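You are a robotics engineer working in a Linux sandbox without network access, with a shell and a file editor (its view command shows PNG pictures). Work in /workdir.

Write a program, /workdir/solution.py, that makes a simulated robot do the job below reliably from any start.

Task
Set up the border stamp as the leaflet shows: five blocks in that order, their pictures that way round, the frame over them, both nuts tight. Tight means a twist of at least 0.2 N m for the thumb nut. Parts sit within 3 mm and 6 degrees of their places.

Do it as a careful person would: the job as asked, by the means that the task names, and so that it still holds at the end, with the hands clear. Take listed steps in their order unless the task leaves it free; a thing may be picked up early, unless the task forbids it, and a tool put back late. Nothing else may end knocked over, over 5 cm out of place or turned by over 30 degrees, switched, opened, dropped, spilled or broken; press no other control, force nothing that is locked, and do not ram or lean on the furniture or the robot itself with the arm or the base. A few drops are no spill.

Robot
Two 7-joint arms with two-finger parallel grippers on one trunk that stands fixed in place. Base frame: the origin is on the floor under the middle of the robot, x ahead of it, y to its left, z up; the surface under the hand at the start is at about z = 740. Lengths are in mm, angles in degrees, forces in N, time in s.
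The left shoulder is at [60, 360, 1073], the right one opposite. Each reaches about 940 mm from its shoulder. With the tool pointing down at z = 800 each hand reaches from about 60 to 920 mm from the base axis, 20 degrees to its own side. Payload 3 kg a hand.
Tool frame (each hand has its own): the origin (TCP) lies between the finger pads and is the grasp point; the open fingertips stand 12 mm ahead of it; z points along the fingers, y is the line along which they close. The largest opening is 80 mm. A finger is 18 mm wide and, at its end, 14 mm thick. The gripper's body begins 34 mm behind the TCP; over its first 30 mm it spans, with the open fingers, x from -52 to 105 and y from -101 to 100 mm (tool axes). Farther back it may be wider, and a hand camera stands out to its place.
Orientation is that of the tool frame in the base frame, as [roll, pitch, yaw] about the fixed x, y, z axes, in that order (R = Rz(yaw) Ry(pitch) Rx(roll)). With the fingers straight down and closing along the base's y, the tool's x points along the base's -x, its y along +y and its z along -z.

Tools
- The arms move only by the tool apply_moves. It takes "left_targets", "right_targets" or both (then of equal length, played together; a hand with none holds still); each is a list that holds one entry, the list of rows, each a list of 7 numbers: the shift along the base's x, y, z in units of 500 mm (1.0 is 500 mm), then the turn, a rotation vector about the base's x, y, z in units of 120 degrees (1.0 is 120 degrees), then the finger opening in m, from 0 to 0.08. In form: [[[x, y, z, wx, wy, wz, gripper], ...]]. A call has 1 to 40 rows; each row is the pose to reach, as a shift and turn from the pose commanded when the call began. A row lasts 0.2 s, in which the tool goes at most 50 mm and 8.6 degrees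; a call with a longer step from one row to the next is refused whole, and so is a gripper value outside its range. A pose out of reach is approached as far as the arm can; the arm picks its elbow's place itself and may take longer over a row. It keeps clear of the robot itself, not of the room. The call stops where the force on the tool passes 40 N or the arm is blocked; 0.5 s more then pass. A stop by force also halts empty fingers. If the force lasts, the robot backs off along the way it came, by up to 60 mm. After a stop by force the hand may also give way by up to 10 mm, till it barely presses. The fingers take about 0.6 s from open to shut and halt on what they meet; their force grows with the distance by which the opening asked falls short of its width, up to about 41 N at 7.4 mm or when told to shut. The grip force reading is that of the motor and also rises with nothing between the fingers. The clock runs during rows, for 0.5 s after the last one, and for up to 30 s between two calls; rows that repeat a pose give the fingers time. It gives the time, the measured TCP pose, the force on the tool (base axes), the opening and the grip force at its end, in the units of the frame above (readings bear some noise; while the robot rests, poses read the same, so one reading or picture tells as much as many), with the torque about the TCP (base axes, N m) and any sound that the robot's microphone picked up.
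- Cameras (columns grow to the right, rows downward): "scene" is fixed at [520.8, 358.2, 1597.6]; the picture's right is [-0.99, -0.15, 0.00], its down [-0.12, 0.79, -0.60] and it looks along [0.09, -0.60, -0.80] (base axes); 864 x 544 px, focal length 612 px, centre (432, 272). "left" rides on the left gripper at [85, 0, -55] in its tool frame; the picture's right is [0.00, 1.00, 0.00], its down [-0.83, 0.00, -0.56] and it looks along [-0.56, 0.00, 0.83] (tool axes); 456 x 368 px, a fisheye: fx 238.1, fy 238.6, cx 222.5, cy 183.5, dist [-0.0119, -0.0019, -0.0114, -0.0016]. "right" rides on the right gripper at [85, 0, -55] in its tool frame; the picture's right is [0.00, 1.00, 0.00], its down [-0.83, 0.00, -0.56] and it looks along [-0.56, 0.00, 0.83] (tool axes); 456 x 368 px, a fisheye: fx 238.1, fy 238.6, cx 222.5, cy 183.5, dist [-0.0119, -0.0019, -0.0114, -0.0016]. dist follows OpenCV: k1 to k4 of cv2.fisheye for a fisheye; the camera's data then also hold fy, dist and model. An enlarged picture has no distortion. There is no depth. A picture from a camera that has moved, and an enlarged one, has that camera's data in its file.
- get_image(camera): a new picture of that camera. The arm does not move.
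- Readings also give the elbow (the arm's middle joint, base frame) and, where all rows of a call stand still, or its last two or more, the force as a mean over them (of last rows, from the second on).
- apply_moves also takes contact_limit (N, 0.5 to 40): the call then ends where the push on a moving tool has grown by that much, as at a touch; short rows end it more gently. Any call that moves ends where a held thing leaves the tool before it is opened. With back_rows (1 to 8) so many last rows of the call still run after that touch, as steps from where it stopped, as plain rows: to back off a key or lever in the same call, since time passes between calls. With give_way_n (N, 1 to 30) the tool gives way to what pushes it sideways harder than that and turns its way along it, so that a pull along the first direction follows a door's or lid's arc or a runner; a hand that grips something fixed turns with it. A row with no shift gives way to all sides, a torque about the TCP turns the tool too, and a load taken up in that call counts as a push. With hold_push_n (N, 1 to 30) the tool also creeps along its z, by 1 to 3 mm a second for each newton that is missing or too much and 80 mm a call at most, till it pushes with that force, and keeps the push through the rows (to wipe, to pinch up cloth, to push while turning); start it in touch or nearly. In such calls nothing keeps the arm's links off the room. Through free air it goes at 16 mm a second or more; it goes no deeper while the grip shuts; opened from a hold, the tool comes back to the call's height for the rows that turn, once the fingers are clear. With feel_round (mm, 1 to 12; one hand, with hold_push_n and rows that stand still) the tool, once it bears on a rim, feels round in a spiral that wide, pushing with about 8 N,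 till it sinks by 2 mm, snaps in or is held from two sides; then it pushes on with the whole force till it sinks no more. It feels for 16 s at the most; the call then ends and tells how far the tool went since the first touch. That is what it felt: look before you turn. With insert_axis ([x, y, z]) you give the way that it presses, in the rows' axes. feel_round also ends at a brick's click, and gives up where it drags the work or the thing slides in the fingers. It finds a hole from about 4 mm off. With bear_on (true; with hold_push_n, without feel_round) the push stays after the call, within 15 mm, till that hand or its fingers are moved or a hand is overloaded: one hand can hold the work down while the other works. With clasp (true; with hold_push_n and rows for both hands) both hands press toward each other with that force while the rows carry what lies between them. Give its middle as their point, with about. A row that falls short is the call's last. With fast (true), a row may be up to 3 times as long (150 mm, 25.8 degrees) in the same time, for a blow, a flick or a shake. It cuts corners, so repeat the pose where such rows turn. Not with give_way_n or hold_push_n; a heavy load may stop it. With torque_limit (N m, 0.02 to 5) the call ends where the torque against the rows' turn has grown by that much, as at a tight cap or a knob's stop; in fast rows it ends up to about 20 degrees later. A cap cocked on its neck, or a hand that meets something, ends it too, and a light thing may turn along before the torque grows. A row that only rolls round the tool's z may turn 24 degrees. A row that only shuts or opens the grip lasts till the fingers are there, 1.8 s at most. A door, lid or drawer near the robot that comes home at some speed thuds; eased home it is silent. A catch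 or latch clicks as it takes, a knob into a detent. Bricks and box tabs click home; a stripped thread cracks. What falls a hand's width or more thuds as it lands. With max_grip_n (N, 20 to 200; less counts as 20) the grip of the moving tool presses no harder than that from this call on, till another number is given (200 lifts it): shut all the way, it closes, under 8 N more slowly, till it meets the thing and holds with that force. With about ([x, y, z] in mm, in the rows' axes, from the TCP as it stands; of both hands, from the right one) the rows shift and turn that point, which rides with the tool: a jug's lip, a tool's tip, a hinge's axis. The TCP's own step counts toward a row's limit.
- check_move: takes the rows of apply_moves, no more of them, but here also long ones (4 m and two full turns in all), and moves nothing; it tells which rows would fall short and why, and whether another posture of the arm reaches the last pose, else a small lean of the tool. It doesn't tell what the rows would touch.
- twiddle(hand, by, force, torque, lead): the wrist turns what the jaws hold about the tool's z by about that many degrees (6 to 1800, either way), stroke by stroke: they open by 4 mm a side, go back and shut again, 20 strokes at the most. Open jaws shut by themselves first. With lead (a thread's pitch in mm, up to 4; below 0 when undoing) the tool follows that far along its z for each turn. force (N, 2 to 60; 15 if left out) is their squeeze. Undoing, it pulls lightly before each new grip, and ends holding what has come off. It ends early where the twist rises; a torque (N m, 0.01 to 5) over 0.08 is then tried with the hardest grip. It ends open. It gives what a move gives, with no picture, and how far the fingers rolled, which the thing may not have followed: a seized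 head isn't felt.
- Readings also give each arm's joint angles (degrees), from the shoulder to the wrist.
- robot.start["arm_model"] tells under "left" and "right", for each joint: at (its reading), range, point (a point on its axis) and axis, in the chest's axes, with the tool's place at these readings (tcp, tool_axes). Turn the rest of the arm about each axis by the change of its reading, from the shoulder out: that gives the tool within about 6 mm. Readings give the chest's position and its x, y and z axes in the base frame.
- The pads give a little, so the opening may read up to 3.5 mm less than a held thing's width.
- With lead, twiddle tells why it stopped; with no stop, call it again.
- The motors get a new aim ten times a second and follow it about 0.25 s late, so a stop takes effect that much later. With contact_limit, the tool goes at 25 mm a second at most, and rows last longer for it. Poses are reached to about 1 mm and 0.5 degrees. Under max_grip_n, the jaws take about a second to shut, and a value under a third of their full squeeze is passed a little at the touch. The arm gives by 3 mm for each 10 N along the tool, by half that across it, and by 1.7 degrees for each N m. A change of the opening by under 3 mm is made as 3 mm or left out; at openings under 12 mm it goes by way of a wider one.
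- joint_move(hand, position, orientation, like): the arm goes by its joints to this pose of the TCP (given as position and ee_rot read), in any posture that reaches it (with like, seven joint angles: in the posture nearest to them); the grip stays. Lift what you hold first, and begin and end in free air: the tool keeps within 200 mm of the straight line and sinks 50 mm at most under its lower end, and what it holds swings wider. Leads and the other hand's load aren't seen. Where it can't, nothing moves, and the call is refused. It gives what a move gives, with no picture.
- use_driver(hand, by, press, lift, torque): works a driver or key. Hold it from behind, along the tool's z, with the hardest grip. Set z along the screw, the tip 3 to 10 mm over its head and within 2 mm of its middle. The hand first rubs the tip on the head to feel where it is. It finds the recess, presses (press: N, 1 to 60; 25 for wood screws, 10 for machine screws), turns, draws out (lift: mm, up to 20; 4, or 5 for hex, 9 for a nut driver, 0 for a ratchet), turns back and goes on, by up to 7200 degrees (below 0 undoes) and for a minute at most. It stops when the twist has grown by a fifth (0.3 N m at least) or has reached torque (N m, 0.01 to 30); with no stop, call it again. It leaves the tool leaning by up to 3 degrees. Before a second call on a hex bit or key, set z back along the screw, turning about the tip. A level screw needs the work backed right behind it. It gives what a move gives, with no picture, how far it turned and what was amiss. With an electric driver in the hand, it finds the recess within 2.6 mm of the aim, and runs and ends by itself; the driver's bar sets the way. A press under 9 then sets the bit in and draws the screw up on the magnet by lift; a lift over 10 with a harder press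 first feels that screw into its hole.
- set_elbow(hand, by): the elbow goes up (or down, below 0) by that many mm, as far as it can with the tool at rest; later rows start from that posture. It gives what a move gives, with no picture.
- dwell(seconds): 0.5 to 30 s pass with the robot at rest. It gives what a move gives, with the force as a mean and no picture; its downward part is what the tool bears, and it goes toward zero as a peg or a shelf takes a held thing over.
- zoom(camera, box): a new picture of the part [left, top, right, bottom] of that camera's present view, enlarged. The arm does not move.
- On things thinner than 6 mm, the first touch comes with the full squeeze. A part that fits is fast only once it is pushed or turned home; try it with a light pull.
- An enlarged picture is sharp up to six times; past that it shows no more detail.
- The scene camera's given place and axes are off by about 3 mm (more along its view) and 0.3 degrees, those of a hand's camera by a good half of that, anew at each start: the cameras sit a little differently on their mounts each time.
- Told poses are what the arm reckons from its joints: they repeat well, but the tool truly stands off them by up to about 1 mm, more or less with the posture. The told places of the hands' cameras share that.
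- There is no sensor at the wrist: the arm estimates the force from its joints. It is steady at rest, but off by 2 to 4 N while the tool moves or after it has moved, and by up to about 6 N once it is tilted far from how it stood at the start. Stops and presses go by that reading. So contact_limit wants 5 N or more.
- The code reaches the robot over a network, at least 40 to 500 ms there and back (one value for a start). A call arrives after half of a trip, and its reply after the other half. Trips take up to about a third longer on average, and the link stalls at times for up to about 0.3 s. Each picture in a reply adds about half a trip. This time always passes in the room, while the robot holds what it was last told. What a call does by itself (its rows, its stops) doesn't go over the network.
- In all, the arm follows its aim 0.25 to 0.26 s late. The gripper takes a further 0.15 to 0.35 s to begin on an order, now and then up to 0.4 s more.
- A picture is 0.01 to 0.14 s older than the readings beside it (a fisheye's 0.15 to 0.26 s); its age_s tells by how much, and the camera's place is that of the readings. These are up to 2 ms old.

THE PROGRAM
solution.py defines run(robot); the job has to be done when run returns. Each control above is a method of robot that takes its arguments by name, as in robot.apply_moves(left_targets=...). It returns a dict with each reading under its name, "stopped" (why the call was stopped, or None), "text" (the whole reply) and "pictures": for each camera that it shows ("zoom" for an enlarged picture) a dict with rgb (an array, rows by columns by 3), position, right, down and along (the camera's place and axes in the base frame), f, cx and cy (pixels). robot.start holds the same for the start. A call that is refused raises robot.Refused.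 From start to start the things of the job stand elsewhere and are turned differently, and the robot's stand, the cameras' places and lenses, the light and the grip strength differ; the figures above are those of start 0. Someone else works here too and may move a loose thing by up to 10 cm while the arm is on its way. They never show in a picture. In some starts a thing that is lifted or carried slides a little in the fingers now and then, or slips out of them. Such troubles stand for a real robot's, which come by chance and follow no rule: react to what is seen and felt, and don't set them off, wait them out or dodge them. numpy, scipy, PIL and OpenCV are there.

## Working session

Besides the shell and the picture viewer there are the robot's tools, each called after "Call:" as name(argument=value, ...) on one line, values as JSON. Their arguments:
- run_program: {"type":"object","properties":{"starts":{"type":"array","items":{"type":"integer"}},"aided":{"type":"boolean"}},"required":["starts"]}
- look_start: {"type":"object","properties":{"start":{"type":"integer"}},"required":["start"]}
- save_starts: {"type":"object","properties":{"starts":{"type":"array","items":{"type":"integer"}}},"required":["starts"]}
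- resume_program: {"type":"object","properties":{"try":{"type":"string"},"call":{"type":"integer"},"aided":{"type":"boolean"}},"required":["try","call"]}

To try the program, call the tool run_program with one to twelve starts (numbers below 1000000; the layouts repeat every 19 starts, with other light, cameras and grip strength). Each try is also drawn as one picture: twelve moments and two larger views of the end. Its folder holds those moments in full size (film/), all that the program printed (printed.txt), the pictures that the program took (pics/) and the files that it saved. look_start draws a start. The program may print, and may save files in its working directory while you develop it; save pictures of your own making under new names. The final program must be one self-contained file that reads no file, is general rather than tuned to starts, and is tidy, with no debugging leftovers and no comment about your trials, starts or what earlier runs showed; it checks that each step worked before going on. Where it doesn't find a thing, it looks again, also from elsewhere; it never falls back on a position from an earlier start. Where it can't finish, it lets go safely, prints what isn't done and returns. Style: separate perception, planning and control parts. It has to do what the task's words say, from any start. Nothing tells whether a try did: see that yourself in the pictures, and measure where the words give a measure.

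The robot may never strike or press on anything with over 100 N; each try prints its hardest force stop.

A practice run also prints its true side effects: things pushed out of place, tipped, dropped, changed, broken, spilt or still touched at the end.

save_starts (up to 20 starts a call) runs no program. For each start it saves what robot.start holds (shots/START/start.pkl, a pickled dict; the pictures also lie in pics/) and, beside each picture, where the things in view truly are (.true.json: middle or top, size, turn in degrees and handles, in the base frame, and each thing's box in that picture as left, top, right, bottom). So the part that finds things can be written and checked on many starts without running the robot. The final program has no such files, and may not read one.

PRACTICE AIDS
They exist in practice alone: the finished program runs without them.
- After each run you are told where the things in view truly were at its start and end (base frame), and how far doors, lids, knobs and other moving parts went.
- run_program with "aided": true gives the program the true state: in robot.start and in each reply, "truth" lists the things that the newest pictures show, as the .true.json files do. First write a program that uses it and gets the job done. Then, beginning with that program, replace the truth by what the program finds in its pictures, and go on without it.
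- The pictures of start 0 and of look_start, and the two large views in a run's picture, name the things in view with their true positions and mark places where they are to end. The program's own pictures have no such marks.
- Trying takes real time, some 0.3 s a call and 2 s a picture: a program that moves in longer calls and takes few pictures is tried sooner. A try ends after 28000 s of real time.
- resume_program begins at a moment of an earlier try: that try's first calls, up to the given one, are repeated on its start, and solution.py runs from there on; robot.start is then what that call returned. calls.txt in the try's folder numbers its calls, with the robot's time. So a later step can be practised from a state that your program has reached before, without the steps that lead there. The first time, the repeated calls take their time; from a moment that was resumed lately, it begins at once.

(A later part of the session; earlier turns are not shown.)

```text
   ora 0.9/7 0.8/8 0.8/9 0.8/12 0.1/135 | yel 0.9/2 0.9/3 0.8/3 0.6/8 | pin 0.9/1 0.8/6 0.8/2 0.8/7 | blu 0.9/2 0.8/2 0.8/2 0.8/6 | red 0.8/3 0.8/4 0.8/5 0.8/2 0.7/5 | gre 0.9/2 0.8/4 0.8/2 0.8/4
   nuts 0.9/1:3 0.9/0:2 0.8/1:3 0.8/1:4 0.8/0:4 0.8/0:4 0.8/1:2 0.8/0:2 0.8/1:4 0.8/1:5 0.8/0:5 0.8/0:6 0.8/0:6 0.3/0:367 0.3/0:389 0.3/1:134 0.3/1:135 0.3/1:187 0.2/0:226 0.2/1:85 0.2/0:183 0.2/0:376 0.2/1:204 0.2/0:150 0.2/1:154 0.2/0:194 0.2/1:184 0.2/1:110 0.2/1:198 0.2/0:184 0.2/0:167 0.2/1:176 0.2/1:197 0.2/0:198 0.2/1:78 0.2/0:191 0.2/0:171 0.2/0:196 0.2/0:129 0.2/0:92 0.1/0:187 0.1/1:71 0.1/0:68 0.1/0:107 0.1/1:85 0.1/1:190 0.1/0:97 0.1/1:141 0.1/1:42 0.1/1:161 0.1/1:170 0.1/1:101 0.1/1:86 0.1/0:136 0.1/1:103 0.1/1:110 0.1/1:100 0.1/1:116 0.1/1:138 0.1/1:111 0.1/0:227 0.1/1:158 0.1/0:143 0.1/0:115 0.1/1:78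 0.1/0:255 0.1/0:194 0.1/0:279 0.1/0:105 0.1/0:228 0.1/0:232 0.1/1:75 0.1/1:167 0.1/0:109 0.1/1:86 0.1/0:327 0.1/0:355 0.1/1:206 0.0/1:120 0.0/0:225 0.0/0:335 0.0/1:194 0.0/1:171 0.0/1:71 0.0/0:377 0.0/1:233
== runs/011_start22/log.pkl
holder [  2.   3.   0. -93.] frame [  0.   0.   0. -92.] leaf [ 877. -197.  740. -101.] [ 877.49 -191.48  743.29 -101.05] 62.99084958968543 0.6 7.0
   true leaf [ 897.27  -90.59  740.   -101.  ]
   calib [0.42 1.72 0.  ] [-0.63 -0.17  1.45] 0.37 [0.96, 0.99, 0.89] [array([-0.4, -0. , -0.3]), array([ 0.3, -0.1, -0.2]), array([ 0.5, -0.3, -0.1])]
   ora 0.9/2 0.8/3 0.8/7 0.2/32 0.2/23 | yel 0.9/4 0.8/2 0.8/5 0.8/10 0.6/3 | pin 0.9/3 0.8/8 0.8/9 | blu 0.9/7 0.8/12 0.8/16 0.8/31 | red 0.8/5 0.7/1 0.7/5 0.5/14 0.3/13 | gre 0.9/2 0.8/5 0.8/2 0.8/6
   nuts 0.8/0:2 0.8/0:2 0.8/1:3 0.8/1:2 0.8/0:5 0.8/1:1 0.6/0:5 0.6/1:5 0.4/1:368 0.4/1:340 0.3/1:276 0.2/1:272 0.2/0:139 0.2/0:136 0.2/0:251 0.2/1:194 0.2/1:144 0.2/0:211 0.2/1:207 0.2/0:119 0.2/1:174 0.2/1:185 0.2/1:158 0.2/1:193 0.2/1:153 0.2/1:144 0.2/1:310 0.2/0:111 0.2/1:95 0.2/1:232 0.2/0:252 0.2/1:93 0.2/1:111 0.1/0:116 0.1/0:106 0.1/1:428 0.1/0:80 0.1/1:84 0.1/0:93 0.1/1:160 0.1/1:146 0.1/1:205 0.1/0:146 0.1/1:300 0.1/0:119 0.1/1:229 0.1/0:122 0.1/1:379 0.1/1:150 0.1/0:151 0.1/1:211 0.1/1:167 0.1/1:271 0.1/1:302 0.1/1:318 0.1/1:191 0.1/0:95 0.1/1:172 0.1/1:166 0.1/1:238 0.1/1:432 0.1/1:431 0.1/1:339 0.1/1:155 0.1/0:157 0.1/0:300 0.1/1:238 0.1/0:279 0.1/1:305 0.1/1:367 0.1/1:280 0.1/1:152 0.1/0:272 0.0/0:72 0.0/0:345 0.0/1:393 0.0/1:280
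== runs/011_start26/log.pkl
holder [  1.   3.   0. -90.] frame [ -1.   0.   0. -90.] leaf [ 838. -218.  740.  -93.] [ 841.33 -220.6   741.91  -90.64] 62.96649223079644 0.6 7.0
   true leaf [ 838.5 -141.   740.   -90. ]
   calib [-0.68  0.72  0.  ] [-2.33 -2.18  3.34] 0.44 [0.96, 0.99, 0.9] [array([-0.1,  0.1, -0.3]), array([ 0.2, -0. , -0.1]), array([ 0.2, -0.3, -0. ])]
   ora 0.9/2 0.8/4 0.8/2 0.6/6 | yel 0.9/1 0.9/1 0.8/5 0.6/4 0.4/9 | pin 0.8/6 0.7/13 0.7/3 | blu 0.8/7 0.8/6 0.8/11 0.8/7 | red 0.9/4 0.8/7 0.8/5 0.7/7 | gre 0.9/3 0.9/3 0.8/2 0.8/1
   nuts 0.9/1:3 0.9/1:4 0.8/0:2 0.8/1:1 0.8/1:4 0.8/1:5 0.7/0:8 0.7/0:1 0.3/1:133 0.3/0:290 0.2/0:164 0.2/0:166 0.2/0:292 0.2/1:235 0.2/1:138 0.2/1:219 0.2/1:220 0.2/1:195 0.2/1:203 0.2/1:64 0.2/1:122 0.2/0:183 0.2/0:125 0.2/0:127 0.2/0:208 0.2/0:184 0.2/1:159 0.2/0:120 0.2/1:130 0.2/1:133 0.1/1:171 0.1/0:126 0.1/0:157 0.1/1:99 0.1/1:167 0.1/0:188 0.1/1:118 0.1/1:155 0.1/0:221 0.1/1:139 0.1/1:141 0.1/1:129 0.1/1:156 0.1/1:184 0.1/1:216 0.1/1:132 0.1/1:266 0.1/1:214 0.1/1:131 0.1/1:144 0.1/0:189 0.1/1:188 0.1/1:234 0.1/1:225 0.1/1:254 0.1/1:239 0.1/1:68 0.1/1:276 0.1/0:153 0.1/1:145 0.1/1:169 0.1/1:138 0.1/0:418 0.0/0:361 0.0/0:349 0.0/0:368 0.0/0:420
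== runs/011_start29/log.pkl
holder [ -1.   3.   0. -90.] frame [  0.   0.   0. -90.] leaf [ 889. -197.  740. -101.] [ 893.32 -209.47  738.69  -98.29] 62.84440524087875 0.61 6.9
   true leaf [ 898.44 -113.57  740.    -98.  ]
   calib [ 0.03  0.93 -0.  ] [-1.83 -2.56  2.35] 0.44 [0.96, 0.97, 0.89] [array([ 0. , -0. , -0.1]), array([ 0.1, -0.1, -0.1]), array([ 0.2, -0.2,  0.1])]
   ora 0.9/3 0.8/5 0.8/8 | yel 0.8/3 0.8/8 0.8/3 0.4/7 | pin 0.9/2 0.8/5 0.7/6 0.7/3 0.6/3 | blu 0.8/13 0.8/20 0.8/18 0.3/21 | red 0.9/3 0.7/1 0.7/3 0.6/3 0.3/5 | gre 0.9/3 0.9/3 0.8/3 0.8/6
   nuts 0.9/0:2 0.8/1:2 0.8/0:7 0.8/0:8 0.8/0:2 0.7/1:8 0.4/0:405 0.4/0:475 0.3/1:241 0.3/0:379 0.3/0:128 0.3/0:372 0.2/0:275 0.2/1:105 0.2/0:350 0.2/1:240 0.2/0:356 0.2/0:300 0.2/0:255 0.2/0:248 0.2/1:279 0.2/0:283 0.2/0:276 0.2/0:318 0.2/0:291 0.2/0:147 0.2/1:312 0.2/0:156 0.2/1:259 0.2/0:311 0.1/1:253 0.1/1:242 0.1/1:282 0.1/1:245 0.1/1:252 0.1/1:307 0.1/1:245 0.1/1:271 0.1/0:163 0.1/0:172 0.1/1:299 0.1/1:300 0.1/0:320 0.1/1:248 0.1/1:277 0.1/0:316 0.1/1:328 0.1/0:151 0.1/1:65 0.1/1:200 0.1/1:358 0.1/1:98 0.1/1:293 0.1/1:331 0.1/1:284 0.1/0:364 0.1/1:217 0.1/1:280 0.1/0:335 0.1/1:303 0.1/1:336 0.1/0:319 0.1/1:349 0.0/1:323 0.0/0:369 0.0/0:317 0.0/0:353 0.0/0:126 -0.0/1:291
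== runs/011_start31/log.pkl
holder [  1.   1.   0. -90.] frame [ -1.  -2.   0. -90.] leaf [ 847. -188.  740.  -83.] [ 845.1  -188.55  742.88  -82.23] 62.3821776967006 0.99 6.8
   true leaf [ 846.44 -187.43  740.    -82.  ]
   calib [-0.07 -0.95  0.  ] [-0.53  0.23  0.54] 0.37 [0.94, 0.98, 0.9] [array([-0.1, -0. ,  0.2]), array([0.1, 0. , 0.2]), array([ 0.2, -0.2,  0.2])]
   ora 0.9/4 0.8/5 0.8/2 0.3/19 0.2/19 | yel 0.8/7 0.7/15 0.5/24 0.4/25 | pin 0.9/13 0.9/6 0.8/8 | blu 0.8/3 0.8/9 0.8/8 0.8/1 0.7/7 | red 0.9/2 0.8/7 0.8/2 0.8/11 0.8/10 | gre 0.9/1 0.9/1 0.8/3 0.4/8
   nuts 0.9/1:3 0.9/1:2 0.9/1:3 0.9/1:2 0.9/1:2 0.9/1:2 0.9/1:0 0.9/1:1 0.8/0:0 0.8/0:3 0.8/0:5 0.8/0:6 0.8/1:2 0.8/1:2 0.8/0:2 0.6/1:3 0.3/0:396 0.3/0:6 0.3/0:84 0.3/1:392 0.3/0:368 0.3/1:379 0.3/1:374 0.3/0:388 0.3/0:368 0.3/1:266 0.3/0:371 0.2/0:160 0.2/0:94 0.2/1:260 0.2/1:169 0.2/1:109 0.2/1:175 0.2/1:107 0.2/1:148 0.2/0:117 0.2/1:150 0.2/1:105 0.2/1:111 0.2/1:118 0.2/1:96 0.2/1:132 0.2/0:166 0.2/1:261 0.2/0:119 0.2/0:119 0.1/1:104 0.1/0:90 0.1/0:84 0.1/1:164 0.1/0:180 0.1/1:130 0.1/0:69 0.1/1:177 0.1/0:75 0.1/0:47 0.1/0:98 0.1/0:112 0.1/1:141 0.1/1:66 0.1/0:93 0.1/1:48 0.1/0:75 0.1/0:85 0.1/1:133 0.1/1:81 0.1/1:262 0.1/1:266 0.1/0:219 0.1/1:302 0.1/1:154 0.1/1:281 0.1/1:334 0.1/0:79 0.1/1:86 0.1/1:355 0.1/0:261 0.1/0:255 0.1/0:203 0.1/0:358 0.1/1:408 0.1/0:221 0.1/0:194 0.1/1:259 0.1/1:344 0.1/1:362 0.0/0:299 0.0/0:317 0.0/0:41 0.0/1:301 0.0/0:365 -0.0/0:197
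== runs/011_start36/log.pkl
holder [ -1.   3.   0. -90.] frame [  0.   0.   0. -92.] leaf [ 898. -107.  740.  -81.] [ 895.92 -104.56  745.23  -83.05] 62.36967821422037 1.0 6.9
   true leaf [ 900.44 -108.43  740.    -82.  ]
   calib [-1.06  0.64  0.  ] [-1.27 -0.1   0.29] 0.39 [0.96, 0.98, 0.92] [array([-0.4, -0.1, -0.2]), array([ 0.2, -0.3, -0.1]), array([ 0.4, -0.2, -0.2])]
   ora 0.9/4 0.8/6 0.8/3 0.8/4 | yel 0.9/14 0.8/18 0.8/23 0.3/24 | pin 0.8/6 0.8/3 0.6/13 | blu 0.9/3 0.9/2 0.8/4 0.8/7 0.4/21 | red 0.9/3 0.8/4 0.8/4 0.7/5 0.6/4 | gre 0.9/2 0.9/2 0.8/4 0.8/3
   nuts 0.9/0:0 0.8/1:1 0.8/0:3 0.8/0:2 0.8/0:1 0.8/0:3 0.8/0:2 0.5/1:1 0.4/0:377 0.3/1:1 0.3/1:2 0.2/1:184 0.2/0:64 0.2/0:237 0.2/1:182 0.2/0:406 0.2/0:238 0.2/0:104 0.2/1:156 0.2/1:120 0.1/1:130 0.1/1:116 0.1/1:146 0.1/1:174 0.1/1:147 0.1/1:149 0.1/1:150 0.1/1:126 0.1/1:153 0.1/1:145 0.1/1:150 0.1/1:124 0.1/1:203 0.1/0:124 0.1/1:124 0.1/1:116 0.1/1:157 0.1/1:136 0.1/1:135 0.1/1:167 0.1/1:177 0.1/1:125 0.1/0:174 0.1/1:120 0.1/0:111 0.1/1:121 0.1/1:155 0.1/1:155 0.1/1:154 0.1/1:169 0.1/1:175 0.1/1:166 0.1/1:185 0.1/1:129 0.1/1:172 0.1/1:83 0.1/1:148 0.1/1:180 0.1/1:140 0.1/1:189 0.1/1:257 0.1/0:268 0.1/1:149 0.1/1:179 0.1/1:77 0.1/1:224 0.1/1:164 0.1/0:391 0.1/0:298 0.1/0:68 0.1/1:38 0.0/1:283 0.0/0:385 0.0/0:322
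== runs/011_start37/log.pkl
holder [  2.   0.   0. -90.] frame [  0.  -3.   0. -90.] leaf [ 883. -203.  740.  -99.] [ 884.32 -197.32  744.13  -97.1 ] 62.663372484832145 0.62 7.4
   true leaf [899.44 -68.57 740.   -98.  ]
   calib [-0.43  0.25  0.  ] [ 0.84 -2.41  2.15] 0.27 [0.97, 0.96, 0.88] [array([-0.5,  0. ,  0.2]), array([ 0.2, -0.2,  0.2]), array([ 0.3, -0.3,  0.1])]
   ora 0.9/3 0.8/5 0.8/10 0.3/148 | yel 0.8/7 0.8/7 0.8/6 0.8/12 0.7/9 | pin 0.8/1 0.8/2 0.8/3 0.8/1 0.8/5 | blu 0.8/13 0.8/10 0.8/16 0.8/21 0.2/17 | red 0.8/2 0.8/4 0.8/3 0.7/2 0.5/12 | gre 0.9/2 0.8/1 0.8/4 0.8/2
   nuts 0.9/0:1 0.9/1:2 0.9/0:1 0.9/0:1 0.9/0:2 0.9/0:1 0.8/1:2 0.8/1:1 0.8/1:5 0.8/0:6 0.8/1:2 0.4/0:331 0.3/0:357 0.3/1:390 0.3/1:236 0.2/0:62 0.2/0:269 0.2/0:341 0.2/1:232 0.2/0:279 0.2/0:280 0.2/0:274 0.2/0:118 0.2/1:234 0.2/0:253 0.2/1:156 0.2/1:269 0.2/0:339 0.2/0:186 0.2/0:215 0.2/0:74 0.2/1:177 0.2/0:108 0.2/0:230 0.1/0:230 0.1/0:132 0.1/0:257 0.1/0:3 0.1/0:281 0.1/1:159 0.1/1:252 0.1/0:143 0.1/0:233 0.1/1:336 0.1/1:149 0.1/1:307 0.1/0:173 0.1/0:257 0.1/1:173 0.1/1:117 0.1/0:221 0.1/0:76 0.1/1:214 0.1/1:243 0.1/0:128 0.1/0:235 0.1/1:159 0.1/1:292 0.1/0:233 0.1/0:249 0.1/1:177 0.1/1:112 0.1/0:234 0.1/0:314 0.1/1:152 0.1/1:366 0.1/0:304 0.1/1:290 0.1/1:290 0.1/0:436 0.1/0:73 0.1/0:295 0.1/0:301 0.1/1:258 0.1/0:315 0.1/1:322 0.1/1:363 0.1/0:301 0.0/1:296 0.0/0:401 0.0/0:403 0.0/1:317
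```

```bash
cd /workdir && wc -l src/*.py dev/*.py && cat build.py && cat src/p0_head.py src/p1_geometry.py src/p2_parts.py
```

```text
    9 src/p0_head.py
  130 src/p1_geometry.py
   32 src/p2_parts.py
  547 src/p3_vision.py
  158 src/p4_arm.py
   79 dev/collect.py
   11 dev/env.py
   58 dev/fitgeo.py
   11 dev/kin_test.py
   48 dev/rect.py
   26 dev/t_coarse.py
    6 dev/util.py
 1115 total
import sys,glob
extra=sys.argv[1:]
parts=sorted(glob.glob('src/p*.py'))
open('solution.py','w').write(''.join(open(p).read() for p in parts+extra))
"""Sets up the border stamp as its leaflet shows."""

import itertools
from dataclasses import dataclass

import cv2
import numpy as np
from scipy import ndimage
from scipy.spatial.transform import Rotation


# ======================================================================================
# Geometry: poses are 4 x 4 matrices, lengths are in mm and angles in degrees
# ======================================================================================

X, Y, Z = np.eye(3)
CORNERS = np.array(list(itertools.product((-1.0, 1.0), repeat=3)))


def pose_of(axes=None, place=None):
    pose = np.eye(4)
    if axes is not None:
        pose[:3, :3] = axes
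    if place is not None:
        pose[:3, 3] = place
    return pose


def shift(x=0.0, y=0.0, z=0.0):
    return pose_of(place=(x, y, z))


def turn(axis, angle):
    return pose_of(cv2.Rodrigues(np.radians(angle) * np.asarray(axis, float))[0])


def invert(pose):
    return pose_of(pose[:3, :3].T, -pose[:3, :3].T @ pose[:3, 3])


def carry(pose, points):
    """Points given in the frame `pose`, expressed in the frame that it is given in."""
    return np.asarray(points, float) @ pose[:3, :3].T + pose[:3, 3]


def unit(vectors):
    return vectors / np.maximum(np.linalg.norm(vectors, axis=-1, keepdims=True), 1e-12)


def wrap(angle):
    return (angle + 180.0) % 360.0 - 180.0


def rotation_vector(axes):
    return Rotation.from_matrix(axes[:3, :3]).as_rotvec(degrees=True)


def angle_between(a, b):
    return float(np.degrees(np.arccos(np.clip(unit(a) @ unit(b), -1.0, 1.0))))


def heading(vector):
    return float(np.degrees(np.arctan2(vector[1], vector[0])))


def swing(a, b):
    """The shortest turn that takes direction a to direction b."""
    return turn(unit(np.cross(a, b)), angle_between(a, b))


def turned_in_place(pose, rotation):
    return pose_of(rotation[:3, :3] @ pose[:3, :3], pose[:3, 3])


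def levelled(pose):
    return turned_in_place(pose, swing(pose[:3, 2], Z))


def pose_gap(a, b):
    """Distance and angle between two poses."""
    return (float(np.linalg.norm(a[:3, 3] - b[:3, 3])),
            float(np.linalg.norm(rotation_vector(a[:3, :3] @ b[:3, :3].T))))


class Boxes:
    """A set of oriented boxes."""

    def __init__(self, poses=(), halves=()):
        self.poses = np.reshape(np.asarray(poses, float), (-1, 4, 4))
        self.halves = np.reshape(np.asarray(halves, float), (-1, 3))

    @classmethod
    def spanning(cls, *spans):
        """Boxes along the axes, each given as (x from, x to, y from, y to, z from, z to)."""
        spans = np.reshape(np.asarray(spans, float), (-1, 3, 2))
        return cls([shift(*middle) for middle in spans.mean(2)], np.ptp(spans, axis=2) / 2)

    def __add__(self, other):
        return Boxes(np.concatenate([self.poses, other.poses]),
                     np.concatenate([self.halves, other.halves]))

    def at(self, pose):
        return Boxes(pose @ self.poses, self.halves)

    def corners(self):
        local = CORNERS[None] * self.halves[:, None]
        return np.einsum("nij,nkj->nki", self.poses[:, :3, :3], local) + self.poses[:, None, :3, 3]

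    def clearance(self, other):
        """The least gap to the other boxes along their separating axes; negative in overlap."""
        if not len(self.poses) or not len(other.poses):
            return np.inf
        apart = other.poses[None, :, :3, 3] - self.poses[:, None, :3, 3]
        mine = self.poses[:, None, :3, :3].swapaxes(-1, -2)
        theirs = other.poses[None, :, :3, :3].swapaxes(-1, -2)
        mine, theirs = np.broadcast_arrays(mine, theirs)
        crossed = np.cross(mine[:, :, :, None], theirs[:, :, None]).reshape(*apart.shape[:2], 9, 3)
        axes = np.concatenate([mine, theirs, unit(crossed + 1e-9)], axis=2)
        reach = (np.abs(axes @ mine.swapaxes(-1, -2)) * self.halves[:, None, None]).sum(-1)
        reach += (np.abs(axes @ theirs.swapaxes(-1, -2)) * other.halves[None, :, None]).sum(-1)
        return float((np.abs((axes * apart[:, :, None]).sum(-1)) - reach).max(-1).min())

    def distance(self, points):
        """How far each point lies outside the nearest box."""
        if not len(self.poses):
            return np.full(len(points), np.inf)
        local = (points[None] - self.poses[:, None, :3, 3]) @ self.poses[:, :3, :3]
        return np.linalg.norm(np.maximum(np.abs(local) - self.halves[:, None], 0), axis=2).min(0)

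    def hide(self, eye, points, spare=0.5):
        """Which points lie behind a box as seen from the eye, by more than `spare`."""
        if not len(self.poses):
            return np.zeros(len(points), bool)
        length = np.linalg.norm(points - eye, axis=1)
        origin = (eye - self.poses[:, None, :3, 3]) @ self.poses[:, :3, :3]
        rays = unit(points - eye)[None] @ self.poses[:, :3, :3] + 1e-12
        low, high = ((side * self.halves[:, None] - origin) / rays for side in (-1, 1))
        enter, leave = np.minimum(low, high).max(2), np.maximum(low, high).min(2)
        return ((enter < leave) & (enter > 0) & (enter < length - spare)).any(0)


# ======================================================================================
# The kit's dimensions
# ======================================================================================

TABLE_Z = 740.0
MAT_SIZE = (660.0, 240.0, 7.0)

# Block: origin under its foot, z toward the picture, y toward the picture's head.
BLOCK = Boxes.spanning((-11, 11, -14, 14, 0, 8), (-9.95, 9.95, -9.95, 9.95, 4, 37.8))
BLOCK_TOP, BLOCK_WIDTH, BLOCK_ROUNDING = 37.8, 20.0, 1.1

# Holder: origin in the middle of its top, x along it to the robot's right.
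HOLDER_SIZE, HOLDER_ABOVE_MAT = (228.0, 44.0), 45.0
POCKET_XS, POCKET_SIZE, POCKET_DEPTH = 26.0 * np.arange(-2, 3), (22.8, 28.8), 8.0
STUD_XS, STUD_RADIUS, STUD_HEIGHT, STUD_PITCH = (-100.0, 100.0), 3.0, 17.0, 1.0
HOLDER = Boxes.spanning(
    (-114, 114, -22, 22, -45, 0), (-125, -74, -33, 33, -45, -6), (74, 125, -33, 33, -45, -6),
    *[(x - 3, x + 3, -3, 3, 0, STUD_HEIGHT) for x in STUD_XS])

# Frame: origin in the middle of its underside, x along it.
FRAME_SIZE, FRAME_WINDOW, FRAME_HOLE_RADIUS = (228.0, 44.0, 5.0), (125.5, 20.8), 3.2
FRAME = Boxes.spanning((-114, 114, -22, 22, 0, 5))

# Nut: origin in the middle of its underside.
NUT_RADIUS, NUT_HEIGHT, NUT_RING = 13.2, 14.0, (3.0, 4.7)
NUT = Boxes([shift(z=7) @ turn(Z, angle) for angle in (0, 45, 90, 135)], [(12.6, 5.3, 7)] * 4)

# Leaflet: origin in the middle of its lower edge, x to the right, y up the sheet.
LEAFLET_SIZE, LEAFLET_LEAN = (420.0, 297.0), 63.0
LEAFLET = Boxes.spanning((-210, 210, 0, 297, -60, 0))
```

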